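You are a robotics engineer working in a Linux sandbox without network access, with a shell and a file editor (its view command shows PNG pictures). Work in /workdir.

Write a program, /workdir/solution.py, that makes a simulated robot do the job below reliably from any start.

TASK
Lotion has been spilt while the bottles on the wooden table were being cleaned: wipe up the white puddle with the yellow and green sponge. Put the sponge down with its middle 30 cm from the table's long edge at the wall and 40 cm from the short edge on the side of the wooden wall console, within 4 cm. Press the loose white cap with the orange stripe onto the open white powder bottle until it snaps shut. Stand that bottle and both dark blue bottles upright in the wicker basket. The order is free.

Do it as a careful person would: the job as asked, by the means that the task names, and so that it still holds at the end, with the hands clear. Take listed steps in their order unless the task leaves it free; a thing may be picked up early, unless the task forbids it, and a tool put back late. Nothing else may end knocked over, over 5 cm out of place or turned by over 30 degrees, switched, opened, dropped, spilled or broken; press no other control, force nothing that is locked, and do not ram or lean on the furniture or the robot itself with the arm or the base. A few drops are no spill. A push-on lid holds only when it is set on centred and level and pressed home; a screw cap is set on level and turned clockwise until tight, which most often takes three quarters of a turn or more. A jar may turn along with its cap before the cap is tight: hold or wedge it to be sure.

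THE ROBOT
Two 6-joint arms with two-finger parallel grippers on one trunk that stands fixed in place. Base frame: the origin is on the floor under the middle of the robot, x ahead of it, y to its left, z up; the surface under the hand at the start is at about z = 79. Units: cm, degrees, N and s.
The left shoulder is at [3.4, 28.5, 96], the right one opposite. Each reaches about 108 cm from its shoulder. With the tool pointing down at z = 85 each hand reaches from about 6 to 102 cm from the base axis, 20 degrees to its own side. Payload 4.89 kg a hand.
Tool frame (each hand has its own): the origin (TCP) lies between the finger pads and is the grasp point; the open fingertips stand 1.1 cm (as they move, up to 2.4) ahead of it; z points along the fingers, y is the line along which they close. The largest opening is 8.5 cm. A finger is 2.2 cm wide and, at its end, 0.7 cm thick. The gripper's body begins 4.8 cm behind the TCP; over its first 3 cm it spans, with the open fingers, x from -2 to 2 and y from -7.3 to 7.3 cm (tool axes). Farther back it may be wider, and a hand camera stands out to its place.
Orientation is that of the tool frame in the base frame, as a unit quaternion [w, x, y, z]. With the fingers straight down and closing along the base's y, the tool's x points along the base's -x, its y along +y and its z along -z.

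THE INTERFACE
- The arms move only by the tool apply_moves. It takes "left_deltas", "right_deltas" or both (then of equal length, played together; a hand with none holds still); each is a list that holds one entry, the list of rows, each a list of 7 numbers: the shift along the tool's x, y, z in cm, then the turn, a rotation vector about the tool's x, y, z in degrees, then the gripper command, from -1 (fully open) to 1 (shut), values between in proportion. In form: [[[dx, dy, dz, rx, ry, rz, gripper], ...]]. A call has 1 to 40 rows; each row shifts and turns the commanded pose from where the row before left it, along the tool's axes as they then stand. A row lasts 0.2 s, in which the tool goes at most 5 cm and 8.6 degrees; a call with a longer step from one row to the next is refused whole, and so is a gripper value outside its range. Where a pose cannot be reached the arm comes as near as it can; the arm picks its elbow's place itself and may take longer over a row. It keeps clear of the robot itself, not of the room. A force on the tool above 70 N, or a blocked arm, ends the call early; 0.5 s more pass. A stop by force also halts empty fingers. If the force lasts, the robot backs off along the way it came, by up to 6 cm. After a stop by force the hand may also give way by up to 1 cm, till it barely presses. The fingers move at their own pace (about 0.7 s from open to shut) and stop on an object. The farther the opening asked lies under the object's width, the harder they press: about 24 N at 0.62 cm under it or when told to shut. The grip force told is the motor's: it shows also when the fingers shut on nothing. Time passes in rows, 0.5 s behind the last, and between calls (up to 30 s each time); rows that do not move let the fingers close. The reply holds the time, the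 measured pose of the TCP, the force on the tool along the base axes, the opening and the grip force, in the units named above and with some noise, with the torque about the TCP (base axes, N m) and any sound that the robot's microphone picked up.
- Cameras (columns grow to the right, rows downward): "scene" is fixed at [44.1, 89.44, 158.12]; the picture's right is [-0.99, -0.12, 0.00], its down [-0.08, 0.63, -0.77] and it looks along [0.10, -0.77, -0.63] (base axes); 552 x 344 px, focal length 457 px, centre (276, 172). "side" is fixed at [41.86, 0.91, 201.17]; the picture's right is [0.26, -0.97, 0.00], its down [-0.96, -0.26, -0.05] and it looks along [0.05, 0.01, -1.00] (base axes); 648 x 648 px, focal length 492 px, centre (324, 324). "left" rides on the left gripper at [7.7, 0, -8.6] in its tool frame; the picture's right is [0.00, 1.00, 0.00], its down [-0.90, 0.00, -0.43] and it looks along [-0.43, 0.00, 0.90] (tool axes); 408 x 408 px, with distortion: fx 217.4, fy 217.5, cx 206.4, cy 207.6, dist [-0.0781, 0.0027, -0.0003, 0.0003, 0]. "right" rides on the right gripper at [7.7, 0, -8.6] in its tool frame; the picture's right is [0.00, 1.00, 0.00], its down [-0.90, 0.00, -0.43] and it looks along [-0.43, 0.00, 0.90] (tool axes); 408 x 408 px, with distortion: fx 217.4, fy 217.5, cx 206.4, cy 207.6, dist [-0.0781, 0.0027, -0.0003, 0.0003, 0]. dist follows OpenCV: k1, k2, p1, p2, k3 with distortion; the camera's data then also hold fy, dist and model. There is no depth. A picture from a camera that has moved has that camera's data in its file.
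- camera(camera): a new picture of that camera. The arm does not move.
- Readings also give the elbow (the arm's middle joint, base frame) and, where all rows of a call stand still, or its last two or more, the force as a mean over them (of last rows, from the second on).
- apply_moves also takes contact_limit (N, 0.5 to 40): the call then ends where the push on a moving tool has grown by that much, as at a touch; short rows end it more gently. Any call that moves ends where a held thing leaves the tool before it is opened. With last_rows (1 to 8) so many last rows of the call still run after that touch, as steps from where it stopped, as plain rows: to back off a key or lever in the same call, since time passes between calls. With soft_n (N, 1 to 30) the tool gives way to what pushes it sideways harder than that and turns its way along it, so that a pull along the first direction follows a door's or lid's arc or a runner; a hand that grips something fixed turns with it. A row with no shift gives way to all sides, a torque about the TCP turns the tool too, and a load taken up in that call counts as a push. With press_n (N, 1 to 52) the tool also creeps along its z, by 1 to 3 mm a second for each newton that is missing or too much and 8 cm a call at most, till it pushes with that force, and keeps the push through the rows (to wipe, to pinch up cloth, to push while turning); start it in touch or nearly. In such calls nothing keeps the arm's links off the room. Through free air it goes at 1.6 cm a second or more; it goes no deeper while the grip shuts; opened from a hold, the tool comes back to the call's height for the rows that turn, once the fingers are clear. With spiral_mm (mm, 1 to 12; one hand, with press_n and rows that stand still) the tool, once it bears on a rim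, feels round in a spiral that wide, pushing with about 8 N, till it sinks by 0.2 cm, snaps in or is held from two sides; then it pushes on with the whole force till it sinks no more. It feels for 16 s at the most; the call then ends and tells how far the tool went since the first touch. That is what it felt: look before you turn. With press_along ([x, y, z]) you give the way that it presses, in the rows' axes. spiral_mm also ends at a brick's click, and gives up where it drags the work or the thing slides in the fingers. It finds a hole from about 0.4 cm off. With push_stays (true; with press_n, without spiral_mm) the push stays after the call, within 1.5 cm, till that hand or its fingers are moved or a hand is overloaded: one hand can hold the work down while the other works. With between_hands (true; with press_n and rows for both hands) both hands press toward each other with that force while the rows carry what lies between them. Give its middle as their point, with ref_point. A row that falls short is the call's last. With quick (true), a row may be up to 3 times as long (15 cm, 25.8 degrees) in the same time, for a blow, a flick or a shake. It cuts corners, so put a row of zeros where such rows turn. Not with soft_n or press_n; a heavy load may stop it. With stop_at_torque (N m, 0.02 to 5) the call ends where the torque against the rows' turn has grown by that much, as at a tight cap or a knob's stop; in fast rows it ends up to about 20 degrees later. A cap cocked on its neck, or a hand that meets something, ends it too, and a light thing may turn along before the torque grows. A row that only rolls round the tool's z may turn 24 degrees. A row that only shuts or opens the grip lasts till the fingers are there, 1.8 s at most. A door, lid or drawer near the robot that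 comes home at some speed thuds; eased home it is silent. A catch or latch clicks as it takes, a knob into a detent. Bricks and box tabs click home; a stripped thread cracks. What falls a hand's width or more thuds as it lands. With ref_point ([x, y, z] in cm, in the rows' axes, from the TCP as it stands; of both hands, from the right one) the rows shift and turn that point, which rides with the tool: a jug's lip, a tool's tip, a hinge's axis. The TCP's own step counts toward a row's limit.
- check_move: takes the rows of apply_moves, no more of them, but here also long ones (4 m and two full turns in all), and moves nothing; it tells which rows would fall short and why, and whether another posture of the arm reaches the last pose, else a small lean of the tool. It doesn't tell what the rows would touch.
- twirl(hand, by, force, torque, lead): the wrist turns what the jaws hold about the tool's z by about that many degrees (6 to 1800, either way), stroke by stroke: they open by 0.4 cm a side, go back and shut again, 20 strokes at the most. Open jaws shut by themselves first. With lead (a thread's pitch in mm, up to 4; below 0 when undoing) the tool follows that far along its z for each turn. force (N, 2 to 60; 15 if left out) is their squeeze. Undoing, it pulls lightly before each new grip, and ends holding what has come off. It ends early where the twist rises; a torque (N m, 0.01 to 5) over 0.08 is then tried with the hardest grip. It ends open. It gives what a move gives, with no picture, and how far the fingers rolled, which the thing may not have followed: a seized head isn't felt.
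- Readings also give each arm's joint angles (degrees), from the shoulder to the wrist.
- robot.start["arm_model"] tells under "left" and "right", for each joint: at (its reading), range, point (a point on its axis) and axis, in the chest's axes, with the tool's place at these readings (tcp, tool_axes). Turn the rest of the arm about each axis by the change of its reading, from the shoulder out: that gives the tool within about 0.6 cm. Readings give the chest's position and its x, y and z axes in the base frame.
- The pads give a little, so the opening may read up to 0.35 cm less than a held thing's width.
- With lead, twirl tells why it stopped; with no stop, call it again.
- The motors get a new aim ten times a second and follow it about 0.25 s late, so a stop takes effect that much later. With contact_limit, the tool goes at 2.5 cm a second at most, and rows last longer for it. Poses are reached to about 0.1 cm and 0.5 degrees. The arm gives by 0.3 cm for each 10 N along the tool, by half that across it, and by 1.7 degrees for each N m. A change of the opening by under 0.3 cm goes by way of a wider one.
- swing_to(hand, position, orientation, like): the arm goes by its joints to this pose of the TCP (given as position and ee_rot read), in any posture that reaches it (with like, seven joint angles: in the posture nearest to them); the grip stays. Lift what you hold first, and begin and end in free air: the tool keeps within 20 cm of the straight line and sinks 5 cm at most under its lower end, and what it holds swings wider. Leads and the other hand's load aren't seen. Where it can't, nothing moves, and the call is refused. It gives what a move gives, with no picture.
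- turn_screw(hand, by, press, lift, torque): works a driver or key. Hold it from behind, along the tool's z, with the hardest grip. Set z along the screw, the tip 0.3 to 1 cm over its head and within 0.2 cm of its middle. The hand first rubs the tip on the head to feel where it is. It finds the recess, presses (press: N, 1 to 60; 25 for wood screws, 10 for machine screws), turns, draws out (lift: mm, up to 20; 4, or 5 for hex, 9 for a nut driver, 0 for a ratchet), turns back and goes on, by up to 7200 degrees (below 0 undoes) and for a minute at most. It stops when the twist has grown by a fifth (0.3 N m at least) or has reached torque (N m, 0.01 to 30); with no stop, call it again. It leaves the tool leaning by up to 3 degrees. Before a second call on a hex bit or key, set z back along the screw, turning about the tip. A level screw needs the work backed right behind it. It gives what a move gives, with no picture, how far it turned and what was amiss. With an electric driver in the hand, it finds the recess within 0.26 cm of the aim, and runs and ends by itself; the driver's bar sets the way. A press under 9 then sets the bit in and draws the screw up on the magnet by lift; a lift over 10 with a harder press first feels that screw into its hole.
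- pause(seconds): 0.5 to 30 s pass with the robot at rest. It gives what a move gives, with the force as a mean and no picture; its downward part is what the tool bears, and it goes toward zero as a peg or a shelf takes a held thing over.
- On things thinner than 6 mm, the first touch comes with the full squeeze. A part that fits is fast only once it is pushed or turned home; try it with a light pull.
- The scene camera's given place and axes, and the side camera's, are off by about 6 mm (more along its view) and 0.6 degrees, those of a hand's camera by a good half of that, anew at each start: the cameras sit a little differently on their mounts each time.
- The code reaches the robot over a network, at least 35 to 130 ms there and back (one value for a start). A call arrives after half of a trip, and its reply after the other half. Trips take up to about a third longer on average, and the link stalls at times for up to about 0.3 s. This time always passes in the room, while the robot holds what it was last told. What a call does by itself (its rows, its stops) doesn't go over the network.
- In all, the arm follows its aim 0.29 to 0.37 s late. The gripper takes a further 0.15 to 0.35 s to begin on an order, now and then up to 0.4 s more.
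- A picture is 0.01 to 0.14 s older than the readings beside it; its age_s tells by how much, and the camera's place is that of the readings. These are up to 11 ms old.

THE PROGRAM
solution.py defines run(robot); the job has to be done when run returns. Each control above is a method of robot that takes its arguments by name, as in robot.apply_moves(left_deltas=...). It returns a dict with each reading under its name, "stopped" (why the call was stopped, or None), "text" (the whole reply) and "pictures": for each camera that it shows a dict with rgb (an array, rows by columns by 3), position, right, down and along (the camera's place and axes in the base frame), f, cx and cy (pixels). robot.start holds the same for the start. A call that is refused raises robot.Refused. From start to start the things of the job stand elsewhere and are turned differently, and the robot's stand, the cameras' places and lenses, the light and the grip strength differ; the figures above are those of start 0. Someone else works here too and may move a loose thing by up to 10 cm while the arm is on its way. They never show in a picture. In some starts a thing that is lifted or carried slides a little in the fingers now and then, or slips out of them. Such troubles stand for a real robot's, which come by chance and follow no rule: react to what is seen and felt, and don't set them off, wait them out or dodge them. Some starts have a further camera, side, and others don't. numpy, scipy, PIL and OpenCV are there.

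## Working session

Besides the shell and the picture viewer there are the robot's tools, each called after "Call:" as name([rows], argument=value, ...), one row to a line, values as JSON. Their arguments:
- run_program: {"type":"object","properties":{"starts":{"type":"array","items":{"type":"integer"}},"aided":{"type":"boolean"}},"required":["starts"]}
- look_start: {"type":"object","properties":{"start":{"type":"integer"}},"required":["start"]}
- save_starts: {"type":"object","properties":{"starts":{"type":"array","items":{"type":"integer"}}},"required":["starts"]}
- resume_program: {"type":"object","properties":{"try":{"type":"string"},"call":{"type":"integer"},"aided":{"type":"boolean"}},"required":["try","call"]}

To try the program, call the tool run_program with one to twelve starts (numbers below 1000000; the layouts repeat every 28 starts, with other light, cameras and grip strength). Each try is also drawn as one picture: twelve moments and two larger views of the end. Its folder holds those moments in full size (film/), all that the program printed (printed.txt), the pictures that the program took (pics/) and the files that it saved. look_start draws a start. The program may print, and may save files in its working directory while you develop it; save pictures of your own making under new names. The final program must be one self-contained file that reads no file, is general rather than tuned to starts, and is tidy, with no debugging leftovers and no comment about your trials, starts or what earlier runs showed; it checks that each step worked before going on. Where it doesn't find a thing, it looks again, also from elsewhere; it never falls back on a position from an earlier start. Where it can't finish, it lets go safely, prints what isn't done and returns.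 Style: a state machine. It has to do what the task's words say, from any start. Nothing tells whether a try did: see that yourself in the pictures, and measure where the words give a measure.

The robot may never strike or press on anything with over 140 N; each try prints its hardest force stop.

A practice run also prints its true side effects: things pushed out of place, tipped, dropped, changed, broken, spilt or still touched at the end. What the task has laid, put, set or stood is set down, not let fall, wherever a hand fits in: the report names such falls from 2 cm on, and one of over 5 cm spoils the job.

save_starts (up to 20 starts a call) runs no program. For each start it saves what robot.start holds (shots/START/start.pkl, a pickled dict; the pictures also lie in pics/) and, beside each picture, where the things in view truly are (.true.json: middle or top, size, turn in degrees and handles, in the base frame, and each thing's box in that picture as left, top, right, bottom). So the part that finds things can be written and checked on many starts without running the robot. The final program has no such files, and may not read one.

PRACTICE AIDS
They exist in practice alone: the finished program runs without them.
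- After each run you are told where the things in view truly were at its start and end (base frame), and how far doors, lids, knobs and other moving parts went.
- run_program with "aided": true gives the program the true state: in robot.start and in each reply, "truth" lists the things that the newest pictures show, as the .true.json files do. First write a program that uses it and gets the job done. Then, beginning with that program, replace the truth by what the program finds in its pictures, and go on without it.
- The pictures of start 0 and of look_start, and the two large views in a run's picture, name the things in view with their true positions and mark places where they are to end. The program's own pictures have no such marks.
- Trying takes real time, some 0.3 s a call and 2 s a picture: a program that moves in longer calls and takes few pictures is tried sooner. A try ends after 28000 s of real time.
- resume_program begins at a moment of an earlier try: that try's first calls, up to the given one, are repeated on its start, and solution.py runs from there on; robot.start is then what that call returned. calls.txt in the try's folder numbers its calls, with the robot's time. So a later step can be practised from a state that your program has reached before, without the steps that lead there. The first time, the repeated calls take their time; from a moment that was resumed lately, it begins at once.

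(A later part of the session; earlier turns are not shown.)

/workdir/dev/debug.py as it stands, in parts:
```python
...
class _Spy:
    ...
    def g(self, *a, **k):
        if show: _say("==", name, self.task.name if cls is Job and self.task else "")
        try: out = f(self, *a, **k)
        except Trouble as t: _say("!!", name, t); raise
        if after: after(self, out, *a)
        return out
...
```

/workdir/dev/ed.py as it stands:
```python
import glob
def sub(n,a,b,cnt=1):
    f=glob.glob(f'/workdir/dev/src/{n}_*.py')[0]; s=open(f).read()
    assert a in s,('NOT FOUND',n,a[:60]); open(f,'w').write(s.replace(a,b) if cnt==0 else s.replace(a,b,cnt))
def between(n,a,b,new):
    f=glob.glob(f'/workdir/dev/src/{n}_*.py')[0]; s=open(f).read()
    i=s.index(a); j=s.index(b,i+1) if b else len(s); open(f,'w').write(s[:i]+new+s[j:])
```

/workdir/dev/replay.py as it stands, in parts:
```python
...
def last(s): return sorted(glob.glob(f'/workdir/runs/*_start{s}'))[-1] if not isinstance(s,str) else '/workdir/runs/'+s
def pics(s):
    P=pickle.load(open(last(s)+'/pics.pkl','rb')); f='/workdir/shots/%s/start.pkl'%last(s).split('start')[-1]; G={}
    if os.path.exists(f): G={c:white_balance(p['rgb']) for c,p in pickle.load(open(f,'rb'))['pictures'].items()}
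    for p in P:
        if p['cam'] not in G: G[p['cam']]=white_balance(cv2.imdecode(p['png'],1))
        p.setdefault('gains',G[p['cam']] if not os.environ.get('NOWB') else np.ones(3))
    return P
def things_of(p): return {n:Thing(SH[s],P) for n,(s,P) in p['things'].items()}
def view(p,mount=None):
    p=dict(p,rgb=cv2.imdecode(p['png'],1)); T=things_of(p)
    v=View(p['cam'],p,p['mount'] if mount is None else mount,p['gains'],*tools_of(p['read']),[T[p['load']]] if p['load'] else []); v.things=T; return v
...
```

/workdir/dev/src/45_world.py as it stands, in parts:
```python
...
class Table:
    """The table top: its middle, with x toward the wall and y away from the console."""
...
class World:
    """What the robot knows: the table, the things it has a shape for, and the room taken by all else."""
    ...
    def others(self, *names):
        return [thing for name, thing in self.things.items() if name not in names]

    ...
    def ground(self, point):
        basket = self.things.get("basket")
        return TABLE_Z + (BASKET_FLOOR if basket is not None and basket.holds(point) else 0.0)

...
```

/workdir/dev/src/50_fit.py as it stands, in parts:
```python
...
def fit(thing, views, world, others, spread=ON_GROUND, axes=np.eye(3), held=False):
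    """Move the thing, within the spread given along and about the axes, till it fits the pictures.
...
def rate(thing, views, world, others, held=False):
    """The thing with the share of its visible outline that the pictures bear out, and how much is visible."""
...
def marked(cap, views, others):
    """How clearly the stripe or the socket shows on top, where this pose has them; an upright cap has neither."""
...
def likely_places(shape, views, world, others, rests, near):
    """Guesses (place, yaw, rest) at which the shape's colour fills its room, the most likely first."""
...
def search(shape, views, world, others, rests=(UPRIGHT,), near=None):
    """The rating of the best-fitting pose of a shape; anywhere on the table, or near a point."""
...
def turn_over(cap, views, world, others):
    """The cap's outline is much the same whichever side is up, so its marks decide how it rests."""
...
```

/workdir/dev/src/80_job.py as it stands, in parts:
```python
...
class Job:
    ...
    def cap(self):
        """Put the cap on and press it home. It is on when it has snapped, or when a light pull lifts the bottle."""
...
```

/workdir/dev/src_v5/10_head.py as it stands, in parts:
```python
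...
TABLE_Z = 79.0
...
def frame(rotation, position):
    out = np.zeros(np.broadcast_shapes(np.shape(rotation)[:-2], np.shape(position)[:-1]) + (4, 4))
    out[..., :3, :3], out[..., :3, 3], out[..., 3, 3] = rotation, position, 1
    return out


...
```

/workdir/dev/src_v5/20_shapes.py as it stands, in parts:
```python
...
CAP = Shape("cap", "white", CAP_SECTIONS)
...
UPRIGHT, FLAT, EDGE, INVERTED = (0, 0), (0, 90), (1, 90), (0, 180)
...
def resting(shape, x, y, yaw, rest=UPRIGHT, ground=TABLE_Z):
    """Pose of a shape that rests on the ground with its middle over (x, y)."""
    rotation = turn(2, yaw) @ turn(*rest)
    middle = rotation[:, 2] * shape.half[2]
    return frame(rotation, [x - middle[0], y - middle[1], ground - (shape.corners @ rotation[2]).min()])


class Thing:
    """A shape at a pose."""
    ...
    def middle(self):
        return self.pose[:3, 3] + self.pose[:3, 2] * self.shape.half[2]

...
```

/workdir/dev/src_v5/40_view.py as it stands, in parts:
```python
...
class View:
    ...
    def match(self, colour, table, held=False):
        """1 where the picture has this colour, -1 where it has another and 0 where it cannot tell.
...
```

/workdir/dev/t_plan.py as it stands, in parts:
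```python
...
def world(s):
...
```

View /workdir/dev/m1.png

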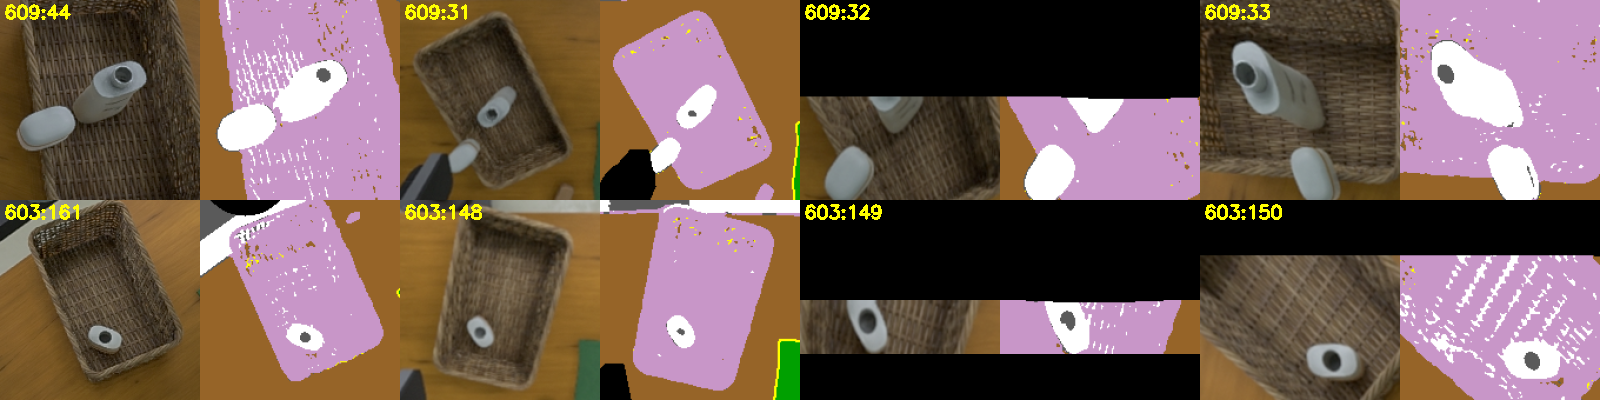

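```bash
cd /workdir/dev; cat t_marks.py; cat > t_x.py <<'E'
from replay import *
def survey_views(s,line):
    P=pics(s); L=open(last(s)+'/log.txt').read().splitlines(); idx=[]
    for l in L[line:]:
        if ' pic ' in l: idx.append(int(l.split()[-1]))
        if l.startswith('    table'): tab=eval(l.split('table ')[1].split(' spill')[0]); break
    V=[view(P[i]) for i in idx]; W=World(); W.table=Table(frame(np.eye(3),[*tab,TABLE_Z])); W.things=things_of(P[idx[-1]+1]); W.things.pop('cap',None); return V,W
if __name__=='__main__':
  for s,line in ((603,487),(603,525),(603,722),(601,99),(606,100)):
    V,W=survey_views(s,line); O=W.others('cap')
    G=likely_places(CAP,V,W,O,(UPRIGHT,),None); print(s,line,[(g[0][:2].round(0).tolist(),g[1]) for g in G[:5]],len(G))
    r=search(CAP,V,W,O); print('   up',r.thing and r.thing.middle.round(1),round(r.share,2),r.count)
    c={603:[51.1,27.3,30],601:[59.4,40.7,65],606:[64.1,20.6,121]}[s]
    for rest in (UPRIGHT,INVERTED,FLAT):
        t=fit(Thing(CAP,resting(CAP,*c,rest,W.ground(np.array([*c[:2],80])))),V,W,O); r=rate(t,V,W,O); print('   ',rest,t.middle.round(1),round(r.share,2),r.count,'marked',round(marked(t,V,O),3))
E
python t_x.py
```

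```text
from replay import *
def surveys(s):
    P=pics(s); L=open(last(s)+'/log.txt').read().splitlines(); out=[]; cur=None
    for l in L:
        if l.startswith('== survey'): cur=[]
        elif cur is not None and ' pic ' in l: cur.append(int(l.split()[-1]))
        elif l.startswith('    table') and cur: out.append(cur); cur=None
    return P,out
if __name__=='__main__':
  for s,ks in (('015_start107',(0,1,2,6,7,8)),('015_start120',(0,1,2)),('015_start108',(0,)),('015_start111',(0,)),('015_start114',(0,)),('015_start119',(0,))):
    _,W,E,V=rebuild(s); P,S=surveys(s)
    for k in ks:
        if k>=len(S): continue
        V=[view(P[i],E.mounts[P[i]['cam']]) for i in S[k]]
        W.things=things_of(P[S[k][-1]+1]); c=W.things.pop('cap',None)
        if c is None: continue
        out=''
        for rest,dy in (('upright',0),('inverted',0),('flat',0),('flat',180)):
            t=fit(Thing(CAP,resting(CAP,*c.middle[:2],c.yaw+dy,rest)),V,W,W.others())
            out+=f' | {rest} {rate(t,V,W,W.others()).share:.2f} m {marked(t,V,W.others()):.3f}'
        print(s,k,c.middle.round(0),out,flush=True)
603 487 [([96.0, 45.0], 0), ([96.0, 45.0], 30), ([96.0, 45.0], 15), ([96.0, 45.0], 165), ([96.0, 46.0], 150)] 88
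   up [95.8 45.  81. ] 0.47 213
    (0, 0) [51.  27.2 81.8] 0.6 178 marked 0.0
    (0, 180) [51.  27.3 81.8] 0.76 182 marked 0.169
    (0, 90) [51.  27.1 81.8] 0.56 187 marked -0.047
603 525 [([96.0, 45.0], 0), ([96.0, 45.0], 30), ([96.0, 45.0], 45), ([96.0, 45.0], 15), ([96.0, 45.0], 90)] 99
   up [96.1 45.1 81. ] 0.44 204
    (0, 0) [51.1 27.4 81.8] 0.59 167 marked 0.0
    (0, 180) [51.  27.4 81.8] 0.76 170 marked 0.171
    (0, 90) [51.3 27.4 81.8] 0.59 175 marked -0.032
603 722 [([96.0, 45.0], 0), ([96.0, 45.0], 30), ([96.0, 45.0], 15), ([96.0, 45.0], 165), ([96.0, 45.0], 150)] 78
   up [95.8 44.8 81. ] 0.49 213
    (0, 0) [50.7 27.2 81.8] 0.66 163 marked 0.0
    (0, 180) [51.  27.3 81.8] 0.76 172 marked 0.171
    (0, 90) [50.8 27.1 81.8] 0.65 173 marked -0.031
601 99 [([60.0, 41.0], 60), ([60.0, 41.0], 75), ([60.0, 41.0], 45), ([60.0, 41.0], 90), ([60.0, 41.0], 105)] 88
   up [59.5 40.8 81. ] 0.79 245
    (0, 0) [59.5 40.8 81. ] 0.77 246 marked 0.0
    (0, 180) [59.5 40.8 81. ] 0.86 249 marked -0.079
    (0, 90) [59.6 40.7 81. ] 0.76 257 marked -0.143
606 100 [([64.0, 20.0], 120), ([64.0, 20.0], 135), ([64.0, 20.0], 105), ([64.0, 20.0], 90), ([64.0, 20.0], 75)] 81
   up [64.2 20.6 81. ] 0.76 200
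    (0, 0) [64.1 20.7 81. ] 0.75 201 marked 0.0
    (0, 180) [64.2 20.7 81. ] 0.86 205 marked -0.041
    (0, 90) [64.2 20.7 81. ] 0.77 201 marked -0.119
```

```bash
cd /workdir/dev; cat > t_y.py <<'E'
from t_x import *
for s,line in ((603,487),(603,525),(603,722),(603,164)):
    V,W=survey_views(s,line); O=W.others('cap')
    G=likely_places(CAP,V,W,O,(UPRIGHT,),None); pl=[]
    for g in G:
        if all(np.linalg.norm(g[0]-p)>4 for p in pl): pl.append(g[0])
    print(s,line,[p[:2].round(0).tolist() for p in pl])
E
python t_y.py; python - <<'E'
from ed import *
between(50,"def turn_over","def find_traces",'''def turn_over(cap, views, world, others):
    """The cap's outline is much the same whichever side is up, so its marks decide how it rests."""
    ways, ground = [], world.ground(cap.middle)
    for rest, change in ((UPRIGHT, 0), (INVERTED, 0), (FLAT, 0), (FLAT, 180)):
        way = fit(Thing(CAP, resting(CAP, *cap.middle[:2], cap.yaw + change, rest, ground)), views, world, others)
        ways.append(rate(way, views, world, others))
    best = max(ways, key=lambda way: way.share + 3 * marked(way.thing, views, others) + 0.1 * way.thing.upright)
    return best._replace(share=max(way.share for way in ways))


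''')
E
cat > t_z.py <<'E'
"every logged survey in which the cap's true tilt is known"
from t_x import *
import re
for d in sorted(glob.glob('/workdir/runs/0[123]*')):
    run=d.split('/')[-1]
    if int(run[:3])<19 or not os.path.exists(d+'/log.txt') or 'cap left the f' not in open(d+'/printed.txt').read() and '512' not in run: continue
    L=open(d+'/log.txt').read().splitlines(); n=0
    for i,l in enumerate(L):
        if not l.startswith('== survey') or n>=3: continue
        rest=L[i:i+60]; m=[re.match(r'    cap \[(.*?)\] yaw (\S+) lean (\S+)',x) for x in rest]; m=[x for x in m if x]
        if not m or i<5 and '512' not in run: continue
        T=[re.search(r'    cap .*truetilt (\d+)',x) for x in L[i:]]; T=[x[1] for x in T if x]
        try: V,W=survey_views(run,i+1)
        except IndexError: continue
        O=W.others(); c=eval(m[0][1]); yaw=float(m[0][2]); out=''; n+=1
        for rest,dy in ((UPRIGHT,0),(INVERTED,0),(FLAT,0),(FLAT,180)):
            t=fit(Thing(CAP,resting(CAP,*c[:2],yaw+dy,rest,W.ground(np.array(c)))),V,W,O); out+=' | %.2f m %.2f'%(rate(t,V,W,O).share,marked(t,V,O))
        print(run,i,'seen',m[0][3],'true',T[:1],out,'->',round(turn_over(t,V,W,O).thing.lean),flush=True)
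E
timeout 400 python t_z.py
```

```text
603 487 [[96.0, 45.0], [49.0, 25.0], [53.0, -44.0], [53.0, 27.0], [48.0, -44.0], [97.0, 73.0], [51.0, -54.0], [99.0, 80.0], [38.0, 33.0]]
603 525 [[96.0, 45.0], [53.0, -44.0], [52.0, 31.0], [48.0, 26.0], [48.0, -44.0], [97.0, 73.0], [96.0, 79.0], [49.0, -55.0], [43.0, 38.0]]
603 722 [[96.0, 45.0], [53.0, -43.0], [48.0, -44.0], [48.0, 25.0], [53.0, 26.0], [97.0, 73.0], [99.0, 80.0], [49.0, -54.0]]
603 164 [[96.0, 45.0], [53.0, 24.0], [53.0, -44.0], [60.0, -16.0], [48.0, -44.0], [96.0, 72.0], [98.0, 77.0], [50.0, -54.0], [42.0, 39.0], [93.0, 78.0]]
029_start512 0 seen 90.0 true []  | 0.48 m 0.00 | 0.48 m -0.15 | 0.59 m -0.02 | 0.56 m -0.14 -> 0
029_start512 390 seen 90.0 true []  | 0.78 m 0.00 | 0.78 m -0.17 | 0.89 m 0.16 | 0.87 m -0.18 -> 90
029_start512 427 seen 90.0 true []  | 0.80 m 0.00 | 0.76 m -0.15 | 0.90 m 0.12 | 0.83 m -0.17 -> 90
030_start512 0 seen 90.0 true ['88']  | 0.51 m 0.00 | 0.56 m -0.15 | 0.60 m -0.02 | 0.53 m -0.15 -> 0
031_start601 98 seen 180.0 true ['0']  | 0.77 m 0.00 | 0.86 m -0.08 | 0.76 m -0.14 | 0.79 m -0.12 -> 0
031_start601 190 seen 0.0 true ['0']  | 0.85 m 0.00 | 0.90 m -0.07 | 0.81 m -0.14 | 0.84 m -0.11 -> 0
031_start602 99 seen 90.0 true ['88']  | 0.70 m 0.00 | 0.82 m -0.01 | 0.90 m 0.05 | 0.88 m -0.17 -> 90
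031_start602 199 seen 90.0 true ['105']  | 0.79 m 0.00 | 0.73 m -0.12 | 0.91 m 0.13 | 0.86 m -0.14 -> 90
031_start603 64 seen 0.0 true ['0']  | 0.92 m 0.00 | 0.92 m -0.08 | 0.80 m -0.15 | 0.81 m -0.11 -> 0
031_start603 163 seen 90.0 true ['180']  | 0.84 m 0.00 | 0.68 m -0.12 | 0.90 m 0.08 | 0.88 m -0.17 -> 90
031_start603 293 seen 90.0 true ['180']  | 0.67 m 0.00 | 0.59 m -0.13 | 0.73 m 0.16 | 0.62 m -0.16 -> 90
031_start605 97 seen 90.0 true ['105']  | 0.65 m 0.00 | 0.69 m -0.11 | 0.87 m 0.19 | 0.82 m -0.16 -> 90
031_start606 99 seen 180.0 true ['0']  | 0.76 m 0.00 | 0.86 m -0.04 | 0.77 m -0.12 | 0.82 m -0.11 -> 0
031_start606 192 seen 0.0 true ['0']  | 0.90 m 0.00 | 0.91 m -0.07 | 0.83 m -0.14 | 0.84 m -0.11 -> 0
031_start607 99 seen 90.0 true ['105']  | 0.71 m 0.00 | 0.69 m -0.10 | 0.83 m 0.18 | 0.84 m -0.15 -> 90
```

```bash
cd /workdir/dev; ls; wc -l src/*; cat build.py
```

```text
a.txt
a1.py
b.txt
build.py
cast.pkl
cast2.pkl
clutter58.pkl
clutter59.pkl
clutter60.pkl
clutter62.pkl
clutter65.pkl
clutter66.pkl
cols.pkl
common.py
crop.py
data.py
debug.py
drops
e1.py
e2.py
e3.py
e4.py
e5.py
e6.py
ed.py
geo.py
h_drop.py
h_drop2.py
h_sh.py
h_stick.py
h_wipe.py
lg.py
lib0.py
loads.pkl
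m1.png
m2.png
m3.png
mont.py
o1.txt
o2.txt
p1.txt
p2.txt
pv.py
rep.py
replay.py
solution_fallback1.py
solution_fallback2.py
src
src_v1
src_v2
src_v3
src_v4
src_v5
t_23.py
t_capcost.py
t_cast.py
t_cast2.py
t_close.py
t_col.py
t_det.py
t_drop.py
t_eval.py
t_lean.py
t_lean2.py
t_load.py
t_load_collect.py
t_m.py
t_marks.py
t_moved.py
t_mv.py
t_pack.py
t_park.py
t_plan.py
t_slide.py
t_start.py
t_start2.py
t_tr.py
t_view.py
t_why.py
t_x.py
t_y.py
t_z.py
w414_1.pkl
w414_2.pkl
   114 src/10_head.py
   122 src/20_shapes.py
    92 src/30_arm.py
   142 src/40_view.py
    88 src/45_world.py
   331 src/50_fit.py
   397 src/60_plan.py
   132 src/70_body.py
   184 src/75_eyes.py
   398 src/80_job.py
  2000 total
import sys; from data import source
s=source()
if 'final' not in sys.argv:
    s+=open('/workdir/dev/debug.py').read()
    for f in sys.argv[1:]: s+=open('/workdir/dev/'+f).read()
open('/workdir/solution.py','w').write(s); compile(s,'solution.py','exec'); print(len(s.splitlines()),'lines')
```

```bash
cd /workdir/dev; cat src/10_head.py src/20_shapes.py src/30_arm.py
```

```text
"""Wipe up the lotion, cap the powder bottle and stand three bottles in the basket.

The program keeps a model of the table (World), made by fitting known shapes to camera pictures
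(Eyes), plans collision-free moves in that model (Planner), plays them (Body) and works through
the job as a state machine (Job). Units are cm, degrees and N; places are in the base frame.
"""
import contextlib
import functools
import itertools
import re
from collections import Counter, namedtuple

import cv2
import numpy as np
from scipy import ndimage
from scipy.cluster.hierarchy import fcluster, linkage
from scipy.spatial.transform import Rotation

HANDS = ("left", "right")
SIDE = {"left": 1.0, "right": -1.0}
UP = np.array([0.0, 0.0, 1.0])

TABLE_Z = 79.0
TABLE_SIZE = (80.0, 150.0)
TALLEST = 28
FRONT_X = 16.5
BASKET_FLOOR = 0.8
SPILL_STEP = 0.2
SPONGE_FROM_WALL, SPONGE_FROM_END = 30.0, 40.0


class Trouble(Exception):
    """A step did not go as planned; the state machine looks again and decides anew."""


class Dropped(Trouble):
    """The thing in the hand has left the fingers."""

    def __init__(self, name):
        super().__init__("the %s left the fingers" % name)
        self.name = name


# ------------------------------------------------------------------ geometry

def wrap(angle, period=360.0):
    return (angle + period / 2) % period - period / 2


def heading(vector):
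    return np.degrees(np.arctan2(vector[..., 1], vector[..., 0]))


def flat(angle):
    """The level unit vector with this heading."""
    return np.array([np.cos(np.radians(angle)), np.sin(np.radians(angle)), 0.0])


def turn(axis, angle):
    """Rotation matrix about x (0), y (1) or z (2); a stack of them for an array of angles."""
    c, s = np.cos(np.radians(angle)), np.sin(np.radians(angle))
    i, j = (axis + 1) % 3, (axis + 2) % 3
    out = np.zeros(np.shape(c) + (3, 3))
    out[..., axis, axis] = 1
    out[..., i, i], out[..., i, j], out[..., j, i], out[..., j, j] = c, -s, s, c
    return out


def frame(rotation, position):
    out = np.zeros(np.broadcast_shapes(np.shape(rotation)[:-2], np.shape(position)[:-1]) + (4, 4))
    out[..., :3, :3], out[..., :3, 3], out[..., 3, 3] = rotation, position, 1
    return out


def inverse(pose):
    return frame(pose[:3, :3].T, -pose[:3, :3].T @ pose[:3, 3])


def apply(pose, points):
    """Points of a frame in the base frame; a stack of frames gives a stack of point sets."""
    return points @ np.swapaxes(pose[..., :3, :3], -1, -2) + pose[..., None, :3, 3]


def shifted(pose, shift):
    return frame(pose[:3, :3], pose[:3, 3] + shift)


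def rotation_of(vector):
    return cv2.Rodrigues(np.radians(np.asarray(vector, float)))[0]


def gulf(a, b):
    """How far two poses are apart, in cm and degrees."""
    step = inverse(a) @ b
    return np.array([np.linalg.norm(step[:3, 3]), np.degrees(Rotation.from_matrix(step[:3, :3]).magnitude())])


def angle_between(a, b):
    return np.degrees(np.arccos(np.clip(a @ b, -1, 1)))


def tool_pose(position, azimuth, tilt=0.0, roll=0.0):
    """Tool frame with the fingers down, leaning by tilt toward azimuth, the camera behind them."""
    lean = turn(2, azimuth) @ turn(0, roll) @ turn(1, -np.asarray(tilt))
    return frame(lean * [-1, 1, -1], position)


def tool_angles(pose):
    """Azimuth, tilt and roll that tool_pose needs for this orientation."""
    lean = pose[:3, :3] * [-1, 1, -1]
    return np.degrees([np.arctan2(-lean[0, 1], lean[1, 1]), np.arctan2(lean[2, 0], lean[2, 2]),
                       np.arcsin(np.clip(lean[2, 1], -1, 1))])


# ------------------------------------------------------------------ the things

def ring(z, a, b, power, count=32):
    """A rounded oblong with half-axes a and b at height z."""
    t = (np.arange(count) + 0.5) * 2 * np.pi / count
    c, s = np.cos(t), np.sin(t)
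    r = (np.abs(c) ** power + np.abs(s) ** power) ** (-1 / power)
    return np.stack([a * r * c, b * r * s, np.full(count, z)], 1)


class Shape:
    """A solid made of convex parts, each a stack of sections (z, a, b, power), its foot at z = 0."""

    def __init__(self, name, colour, *parts, slack=0.07):
        self.name, self.colour, self.slack = name, colour, slack
        self.parts = [np.vstack([ring(*section) for section in part]) for part in parts]
        self.corners = np.vstack(self.parts)
        self.profile = np.array([section for part in parts for section in part], float)
        self.height = self.profile[-1, 0]
        self.half = np.append(self.profile[:, 1:3].max(0), self.height / 2)
        levels = np.linspace(0, self.height, int(self.height / 1.5) + 2)
        self.skin = np.vstack([ring(z, *self.section(z), count=16) for z in levels])

    def section(self, z):
        return [np.interp(z, self.profile[:, 0], self.profile[:, k]) for k in (1, 2, 3)]

    def distance(self, points):
        """Roughly the signed distance of points (in the shape's frame) from its surface."""
        x, y, z = np.moveaxis(np.abs(points - [0, 0, self.height / 2]), -1, 0)
        a, b, power = self.section(points[..., 2])
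        corner = b * np.minimum(1, (2 / power) ** 0.8)
        u, v = x - a + corner, y - b + corner
        side = np.hypot(np.maximum(u, 0), np.maximum(v, 0)) + np.minimum(np.maximum(u, v), 0) - corner
        end = z - self.height / 2
        return np.hypot(np.maximum(side, 0), np.maximum(end, 0)) + np.minimum(np.maximum(side, end), 0)


SHOULDER = 13.0
CAP_SECTIONS = [(0, 3.5, 2.04, 2.8), (2.9, 3.5, 2.04, 2.8), (3.5, 3.35, 1.92, 2.8), (3.9, 2.9, 1.6, 2.8),
                (4.1, 2.0, 1.0, 2.8)]
POWDER_PARTS = ([(0, 3.3, 1.8, 2.8), (0.5, 3.6, 2.05, 2.8), (3, 3.65, 2.1, 2.8), (10, 3.3, 1.95, 2.8)],
                [(10, 3.3, 1.95, 2.8), (12.7, 3.5, 2.04, 2.8), (SHOULDER, 3.4, 1.95, 2.8)])

CAP = Shape("cap", "white", CAP_SECTIONS)
POWDER = Shape("powder bottle", "white", *POWDER_PARTS, [(SHOULDER + 0.01, 1.3, 1.3, 2), (14.7, 1.3, 1.3, 2)])
CAPPED = Shape("capped powder bottle", "white", *POWDER_PARTS,
               [(SHOULDER + 0.01 + z, *rest) for z, *rest in CAP_SECTIONS])
BLUE = Shape("blue bottle", "blue",
             [(0, 3.4, 1.85, 2.7), (0.5, 3.75, 2.15, 2.7), (2, 3.85, 2.2, 2.7), (12, 3.85, 2.2, 2.7),
              (13.5, 3.55, 2.18, 2.5), (16, 2.4, 2.05, 2.1)],
             [(16, 2.4, 2.05, 2.1), (17.2, 2.0, 2.0, 2)],
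             [(17.2, 2.0, 2.0, 2), (19.4, 2.0, 2.0, 2), (19.6, 1.8, 1.8, 2)])
GREEN = Shape("green bottle", "pale", [(0, 3.3, 1.7, 3), (0.6, 3.65, 1.95, 3), (18.2, 3.65, 1.95, 3),
                                       (18.8, 3.3, 1.7, 3)], slack=0.15)
SPONGE = Shape("sponge", "sponge", [(0, 4.7, 3.2, 9), (3.2, 4.7, 3.2, 9)], slack=0.15)
BASKET = Shape("basket", "wicker", [(0, 15.0, 9.0, 9), (10.3, 17.0, 11.0, 9), (11.0, 16.6, 10.6, 9)],
               slack=0.3)
BASKET_HULL = Shape("basket", "wicker", [(0, 15.0, 9.0, 99), (10.3, 17.0, 11.0, 99), (11.0, 17.0, 11.0, 99)])
BASKET_WALL = 1.4

# Spots on the cap's orange stripe and in its socket: the spot, white on both sides of it, and its normal.
STRIPE = ring(2.65, 3.5, 2.04, 2.8, 24)
CAP_MARKS = np.vstack([np.stack([STRIPE, STRIPE - 0.9 * UP, STRIPE + 0.7 * UP, STRIPE * [0.1, 0.5, 0]], 1),
                       [[[0, y, 0], [-2.3, y, 0], [2.3, y, 0], -UP] for y in np.linspace(-0.6, 0.6, 8)]])

# How a thing can rest: the axis about which it has tipped from upright, and how far.
UPRIGHT, FLAT, EDGE, INVERTED = (0, 0), (0, 90), (1, 90), (0, 180)
LEANING = tuple(itertools.product((0, 1), (20, 45, 70)))
TIPPING = 14.0  # a bottle that leans less than this falls back on its foot


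def resting(shape, x, y, yaw, rest=UPRIGHT, ground=TABLE_Z):
    """Pose of a shape that rests on the ground with its middle over (x, y)."""
    rotation = turn(2, yaw) @ turn(*rest)
    middle = rotation[:, 2] * shape.half[2]
    return frame(rotation, [x - middle[0], y - middle[1], ground - (shape.corners @ rotation[2]).min()])


class Thing:
    """A shape at a pose."""

    def __init__(self, shape, pose):
        self.shape, self.pose = shape, pose

    @property
    def middle(self):
        return self.pose[:3, 3] + self.pose[:3, 2] * self.shape.half[2]

    @property
    def yaw(self):
        return heading(self.pose[:3, 0])

    @property
    def lean(self):
        return angle_between(self.pose[:3, 2], UP)

    @property
    def upright(self):
        return self.lean < 12

    def parts(self):
        return [apply(self.pose, part) for part in self.shape.parts]

    def local(self, points):
        return (points - self.pose[:3, 3]) @ self.pose[:3, :3]

    def distance(self, points):
        local = self.local(points)
        if self.shape is not BASKET:
            return self.shape.distance(local)
        at_wall = np.minimum(local, [np.inf, np.inf, BASKET.height - 1])
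        a, b, _ = BASKET.section(at_wall[..., 2])
        inner = np.minimum(np.minimum(a - np.abs(local[..., 0]), b - np.abs(local[..., 1])),
                           (a + b - 2.2 - np.abs(local[..., 0]) - np.abs(local[..., 1])) / np.sqrt(2))
        above = np.maximum(local[..., 2] - BASKET.height, 0)
        return np.maximum(BASKET_HULL.distance(local), np.hypot(np.maximum(inner - BASKET_WALL, 0), above) - 1e-3)

    def holds(self, point):
        """Whether the point lies within this thing's outline as seen from above."""
        return bool((np.abs(self.local(point)[:2]) < self.shape.half[:2] - 1.5).all())


# ------------------------------------------------------------------ the arms

UPPER_ARM, FOREARM, WRIST_OFFSET, WRIST_LINK, TOOL_LENGTH = 42.5, 39.2, 13.4, 10.0, 24.21
JOINT_LOW = np.array([-160, -85, 12, -58, 14, -168])
JOINT_HIGH = np.array([160, 105, 158, 265, 166, 168])
OPEN = 8.5
CAMERA_IN_TOOL = np.array([7.7, 0.0, -8.6])


def other_hand(hand):
    return HANDS[hand == "left"]


def arm_base(hand):
    return np.array([6.0, 42.0 * SIDE[hand], 96.0])


def solve_arm(hand, poses):
    """Elbow-up inverse kinematics for a stack of tool poses.

    Gives the joint angles, whether they are within reach and range, and the links as
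    (start, end, radius). The right arm is the mirror image of the left one.
    """
    mirror = np.array([1, SIDE[hand], 1])
    x, z = poses[:, :3, 0] * mirror, poses[:, :3, 2] * mirror
    wrist = (poses[:, :3, 3] - arm_base(hand)) * mirror - TOOL_LENGTH * z
    radius = np.hypot(wrist[:, 0], wrist[:, 1])
    swing = np.arctan2(wrist[:, 1], wrist[:, 0]) + np.arcsin(np.minimum(WRIST_OFFSET / radius, 1))
    out = np.stack([np.cos(swing), np.sin(swing), 0 * swing], 1)
    across = np.cross(UP, out)
    link = np.cross(z, across)
    link /= np.linalg.norm(link, axis=1, keepdims=True) + 1e-9
    end = wrist - WRIST_LINK * link
    reach = (end * out).sum(1)
    bend = np.arccos(np.clip((reach ** 2 + end[:, 2] ** 2 - UPPER_ARM ** 2 - FOREARM ** 2)
                             / (2 * UPPER_ARM * FOREARM), -1, 1))
    lift = np.arctan2(reach, end[:, 2]) - np.arctan2(FOREARM * np.sin(bend), UPPER_ARM + FOREARM * np.cos(bend))
    pitch = np.arctan2(-link[:, 2], (link * out).sum(1))
    joints = np.degrees(np.stack([-swing, lift, bend, lift + bend - pitch,
                                  np.arccos(np.clip(-(across * z).sum(1), -1, 1)),
                                  np.arctan2((np.cross(link, x) * z).sum(1), -(link * x).sum(1))], 1))
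    good = ((joints > JOINT_LOW) & (joints < JOINT_HIGH)).all(1) & (radius > 19)
    elbow = UPPER_ARM * (out * np.sin(lift)[:, None] + UP * np.cos(lift)[:, None])
    links = [(-4 * across, -16 * across, 6.2), (-0.025 * elbow - 14 * across, elbow - 14 * across, 6.8),
             (elbow - 15 * across, elbow, 6.2), (elbow - 0.7 * across, end + 12.7 * across, 5.2),
             (end + 15 * across, end, 4.8), (end - 2.5 * link, wrist, 4.6), (wrist - 2.5 * z, wrist + 11 * z, 4.4)]
    return joints, good, [(a * mirror + arm_base(hand), b * mirror + arm_base(hand), r) for a, b, r in links]


def link_balls(links):
    """Centres (pose, ball, 3) and radii of balls that fill the links."""
    counts = (3, 10, 3, 10, 4, 4, 4)
    centres = [a[:, None] + (b - a)[:, None] * np.linspace(0, 1, n)[:, None] for (a, b, _), n in zip(links, counts)]
    return np.concatenate(centres, 1), np.repeat([r for _, _, r in links], counts)


def finger_reach(gap):
    """How far the fingertips stand ahead of the TCP at this opening."""
    return np.interp(gap, [0, 2, 4, 6.4, OPEN], [2.4, 2.35, 2.15, 1.7, 1.1])


def gripper_blocks(gap):
    """The gripper as blocks in the tool frame, each given by two cross-sections (x0, x1, y0, y1, z)."""
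    g, tip = gap / 2, finger_reach(gap)
    knuckle = 5.9 + 0.16 * gap
    finger = [((-1.1, 1.1, g, g + 0.8, tip), (-1.1, 1.1, g, g + 1.25, tip - 3.8)),
              ((-1.4, 1.4, g + 0.2, g + 2.3, tip - 3.8), (-1.9, 1.9, g - 0.2, g + 3.0, tip - 5.0)),
              ((-1.9, 1.9, g - 0.2, g + 3.0, tip - 5.0), (-1.9, 1.9, 1.0, knuckle, -8.3))]
    other = [tuple((x0, x1, -y1, -y0, z) for x0, x1, y0, y1, z in block) for block in finger]
    body = [((-1.8, 1.8, -1.8, 1.8, -5.8), (-2, 2, -4.2, 4.2, -7.5)),
            ((-2, 2, -4.2, 4.2, -7.5), (-3.6, 3.6, -3.8, 3.8, -9.6)),
            ((-3.6, 3.6, -3.8, 3.8, -9.6), (-3.6, 3.6, -3.6, 3.6, -14.2)),
            ((-5.8, -3.2, -2.2, 2.2, -7.6), (-5.8, -3.2, -2.2, 2.2, -12.5)),
            ((5.9, 9.2, -1.7, 1.7, -7.7), (4.0, 10.2, -1.7, 1.7, -12.3)),
            ((-2, 2, -2.2, 2.2, -4.8), (-2, 2, -2.2, 2.2, -5.8))]
    return finger + other + body


def block_points(block, counts=(2, 2, 2)):
    """A grid of points on the faces of a block."""
    u, v, w = (g.ravel() for g in np.meshgrid(*(np.linspace(0, 1, n) for n in counts)))
    x0, x1, y0, y1, z = (np.outer(block[0], 1 - w) + np.outer(block[1], w))
    points = np.stack([x0 + (x1 - x0) * u, y0 + (y1 - y0) * v, z], 1)
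    return points[(u % 1 == 0) | (v % 1 == 0) | (w % 1 == 0)]


@functools.lru_cache(maxsize=None)
def gripper_points(gap):
    counts = [(3, 2, 4), (3, 3, 2), (3, 3, 3)] * 2 + [(3, 4, 2), (4, 4, 2), (4, 4, 3), (2, 3, 3), (3, 3, 3), (5, 3, 1)]
    return np.vstack([block_points(block, n) for block, n in zip(gripper_blocks(gap), counts)])
```

```bash
cd /workdir/dev; cat src/75_eyes.py
```

```text
# ------------------------------------------------------------------ seeing

WANTED = {"basket": BASKET, "blue bottle": BLUE, "other blue bottle": BLUE, "powder bottle": POWDER,
          "green bottle": GREEN, "cap": CAP, "sponge": SPONGE}
TIPPED = (FLAT, EDGE, *LEANING)
FALLEN = {BLUE: TIPPED, POWDER: TIPPED, CAPPED: TIPPED, GREEN: (FLAT,), CAP: (FLAT, EDGE), SPONGE: (FLAT,)}
GOOD_FIT = 0.62

# The left hand camera's place, azimuth and tilt for the views of a survey.
HIGH_VIEWS = (((40, 27, 137), 0, -12), ((64, 22, 132), 0, 8), ((75, 20, 124), -60, -5), ((79, 48, 128), -90, 0))
LOW_VIEWS = (((44, 74, 114), -80, 35),)


def viewpoint(hand, place, azimuth, tilt):
    """Tool pose that puts the left hand's camera at this place, or the right one's at its mirror image."""
    pose = tool_pose(np.array(place) * [1, SIDE[hand], 1], azimuth * SIDE[hand], tilt)
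    return pose @ frame(np.eye(3), -CAMERA_IN_TOOL)


class Eyes:
    """Takes pictures and keeps the world in step with them."""

    def __init__(self, robot, world, body):
        self.robot, self.world, self.body = robot, world, body
        self.fixed = [camera for camera in robot.start["pictures"] if camera not in HANDS]
        world.fixed_cameras = [robot.start["pictures"][camera]["position"] for camera in self.fixed]
        self.mounts = {camera: np.zeros(6) for camera in (*HANDS, *self.fixed)}
        self.gains = {camera: white_balance(robot.start["pictures"][camera]["rgb"]) for camera in self.mounts}
        self.shapes = dict(WANTED)
        self.calibrated = False

    def snap(self, *cameras):
        body, views = self.body, []
        carried = [self.world.things[body.load.name]] if body.load else []
        for camera in cameras:
            picture = self.robot.camera(camera=camera)["pictures"][camera]
            views.append(View(camera, picture, self.mounts[camera], self.gains[camera], body.tools, body.gaps, carried))
        return views

    def look(self, hand):
        """Fresh pictures from the hand and the fixed cameras, with the world brought up to date."""
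        views = self.snap(*self.fixed, hand)
        self.update(views)
        return views

    def update(self, views):
        """Follow the things that are no longer where they were; one that cannot be followed is a Trouble."""
        world, load = self.world, self.body.load
        for name in [name for name in world.things if name not in world.lost and not (load and name == load.name)]:
            thing, others = world.things[name], world.others(name)
            rating = rate(thing, views, world, others)
            if rating.count < 25 or rating.share >= GOOD_FIT:
                continue
            found = search(thing.shape, views, world, others, near=thing.middle) if thing.upright else NOT_FOUND
            if found.share >= max(GOOD_FIT, rating.share + 0.15) and found.count >= 25:
                world.things[name] = found.thing
            elif missing(thing, views, world, others):
                world.lost.add(name)
                raise Trouble("the %s is not where it was" % name)

    def sharpen(self, name, views):
        """Refine a thing at rest on close pictures, and rate it there."""
        world, thing, others = self.world, self.world.things[name], self.world.others(name)
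        spread = ON_GROUND if abs(wrap(thing.lean, 90)) < 0.1 else PROPPED
        world.things[name] = fit(thing, views, world, others, spread / 4)
        return rate(world.things[name], views, world, others)

    def check_load(self, views):
        """Find how the load sits in the fingers now; it may have slid down or, if taken lying, swung round the pads.

        The old hold stands unless the pictures speak against it; a new one has to be borne out by them.
        """
        body, world = self.body, self.world
        tool, thing, others = body.tools[body.hand], world.things[body.load.name], world.others(body.load.name)
        best = (-1.0, thing)
        for swing, drop in itertools.product((0, 20, -20, 40, -40, 60, -60) if body.load.tipped else (0,), (0, 1.5, 3)):
            pose = raised(tool @ frame(turn(1, swing), 0) @ body.load.hold, -drop)
            across = np.cross(tool[:3, 1], pose[:3, 2])
            axes = np.stack([across / np.linalg.norm(across), tool[:3, 1], pose[:3, 2]], 1)
            found = fit(Thing(thing.shape, pose), views, world, others, IN_HAND, axes, held=True)
            _, share, count = rate(found, views, world, others, held=True)
            merit = share + (-0.12 if swing or drop else FEW_POINTS / (count + FEW_POINTS))
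            best = max(best, (merit, found), key=lambda pair: pair[0])
            if best[0] > 0.78:
                break
        body.hold(body.hand, body.load._replace(hold=inverse(tool) @ best[1].pose))
        return best[0]

    def tour(self, viewpoints, shift):
        """Pictures from those of the viewpoints that each hand can reach; the hands end parked."""
        body, views = self.body, []
        for hand in HANDS:
            for place, azimuth, tilt in viewpoints:
                pose = viewpoint(hand, place + shift, azimuth, tilt)
                if body.planner.slack(hand, pose[None])[0] > 0 and body.planner.route(hand, pose) is not None:
                    body.travel(hand, pose)
                    views += self.snap(hand)
            body.park(hand)
        return views

    def survey(self, round_number):
        """Look over the whole table from many sides, each round from other places, and find everything anew."""
        shift = np.array([[0, 0, 0], [-4, 9, 3], [-3, -7, -2]][round_number % 3])
        for hand in HANDS:
            self.body.set_gap(hand, OPEN)
            self.body.park(hand)
        views = self.tour(HIGH_VIEWS, shift)
        if not self.calibrated:
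            self.sketch(views)
        views += self.tour(LOW_VIEWS, shift * UP)
        latest = self.snap(*HANDS, *self.fixed)
        if not self.calibrated:
            self.tune(views + latest)
        latest = [view for view in latest if view.by_hand or view.name in self.fixed]
        self.interpret(views + latest)
        self.update(latest)

    def sketch(self, views):
        """A first model of the table, good enough to move about in."""
        table = find_table(views)
        if table is None:
            raise Trouble("the table was not found")
        self.world.table = table
        self.find_all(views, 0.4, fallen=False)
        map_clutter(views, self.world)

    def tune(self, views):
        """Work out how the cameras sit on their mounts; a fixed one that disagrees is not used."""
        world = self.world
        calibrate([(name, views) for name in world.things], self.mounts, world)
        for camera in list(self.fixed):
            own = [view for view in views if view.name == camera]
            ratings = [rate(thing, own, world, world.others(name)) for name, thing in world.things.items()]
            if sum(r.share * r.count for r in ratings) < 0.5 * sum(r.count for r in ratings):
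                self.fixed.remove(camera)
        for view in views:
            view.masks.clear()
        world.table = find_table(views) or world.table
        self.calibrated = True

    def interpret(self, views):
        self.find_all(views, GOOD_FIT, fallen=True)
        self.check_cap(views)
        puddle = find_puddle(views, self.world)
        if len(puddle) * SPILL_STEP ** 2 > 2:
            self.world.spill = puddle
        map_clutter(views, self.world)

    def find_all(self, views, least, fallen):
        """Keep the things that the pictures bear out well, and search the whole table for the others."""
        world = self.world
        world.lost.clear()
        for name, thing in list(world.things.items()):
            if rate(thing, views, world, world.others(name)).share < GOOD_FIT or name == "cap":
                del world.things[name]
        for name, shape in self.shapes.items():
            others, thing = world.others(name), world.things.pop(name, None)
            best = rate(thing, views, world, others) if thing else NOT_FOUND
            if best.share < 0.8:
                found = search(shape, views, world, others)
                best = found if found.share > best.share else best
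            if best.share < 0.8 and fallen and shape in FALLEN:
                found = search(shape, views, world, others, FALLEN[shape])
                best = found if found.share > best.share + (0.05 if shape is CAP else 0.12) else best
            if fallen and shape is CAP and best.thing and abs(best.thing.pose[2, 0]) < 0.5:
                best = turn_over(best.thing, views, world, others)
            if best.share >= least:
                world.things[name] = best.thing

    def check_cap(self, views):
        """See whether the cap is on the bottle; one that sits there without having snapped is still to be pressed."""
        world, name = self.world, "powder bottle"
        if name not in world.things:
            return
        pose, others = world.things[name].pose, world.others(name, "cap")
        bare, capped = (rate(Thing(shape, pose), views, world, others).share for shape in (POWDER, CAPPED))
        if self.shapes[name] is CAPPED and bare > capped + 0.04:
            self.shapes.update({name: POWDER, "cap": CAP})
            world.things[name] = Thing(POWDER, pose)
            self.find_all(views, GOOD_FIT, fallen=True)
        elif self.shapes[name] is POWDER and capped > bare + 0.04:
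            world.things["cap"] = Thing(CAP, seats(world.things[name])[0][0])
```

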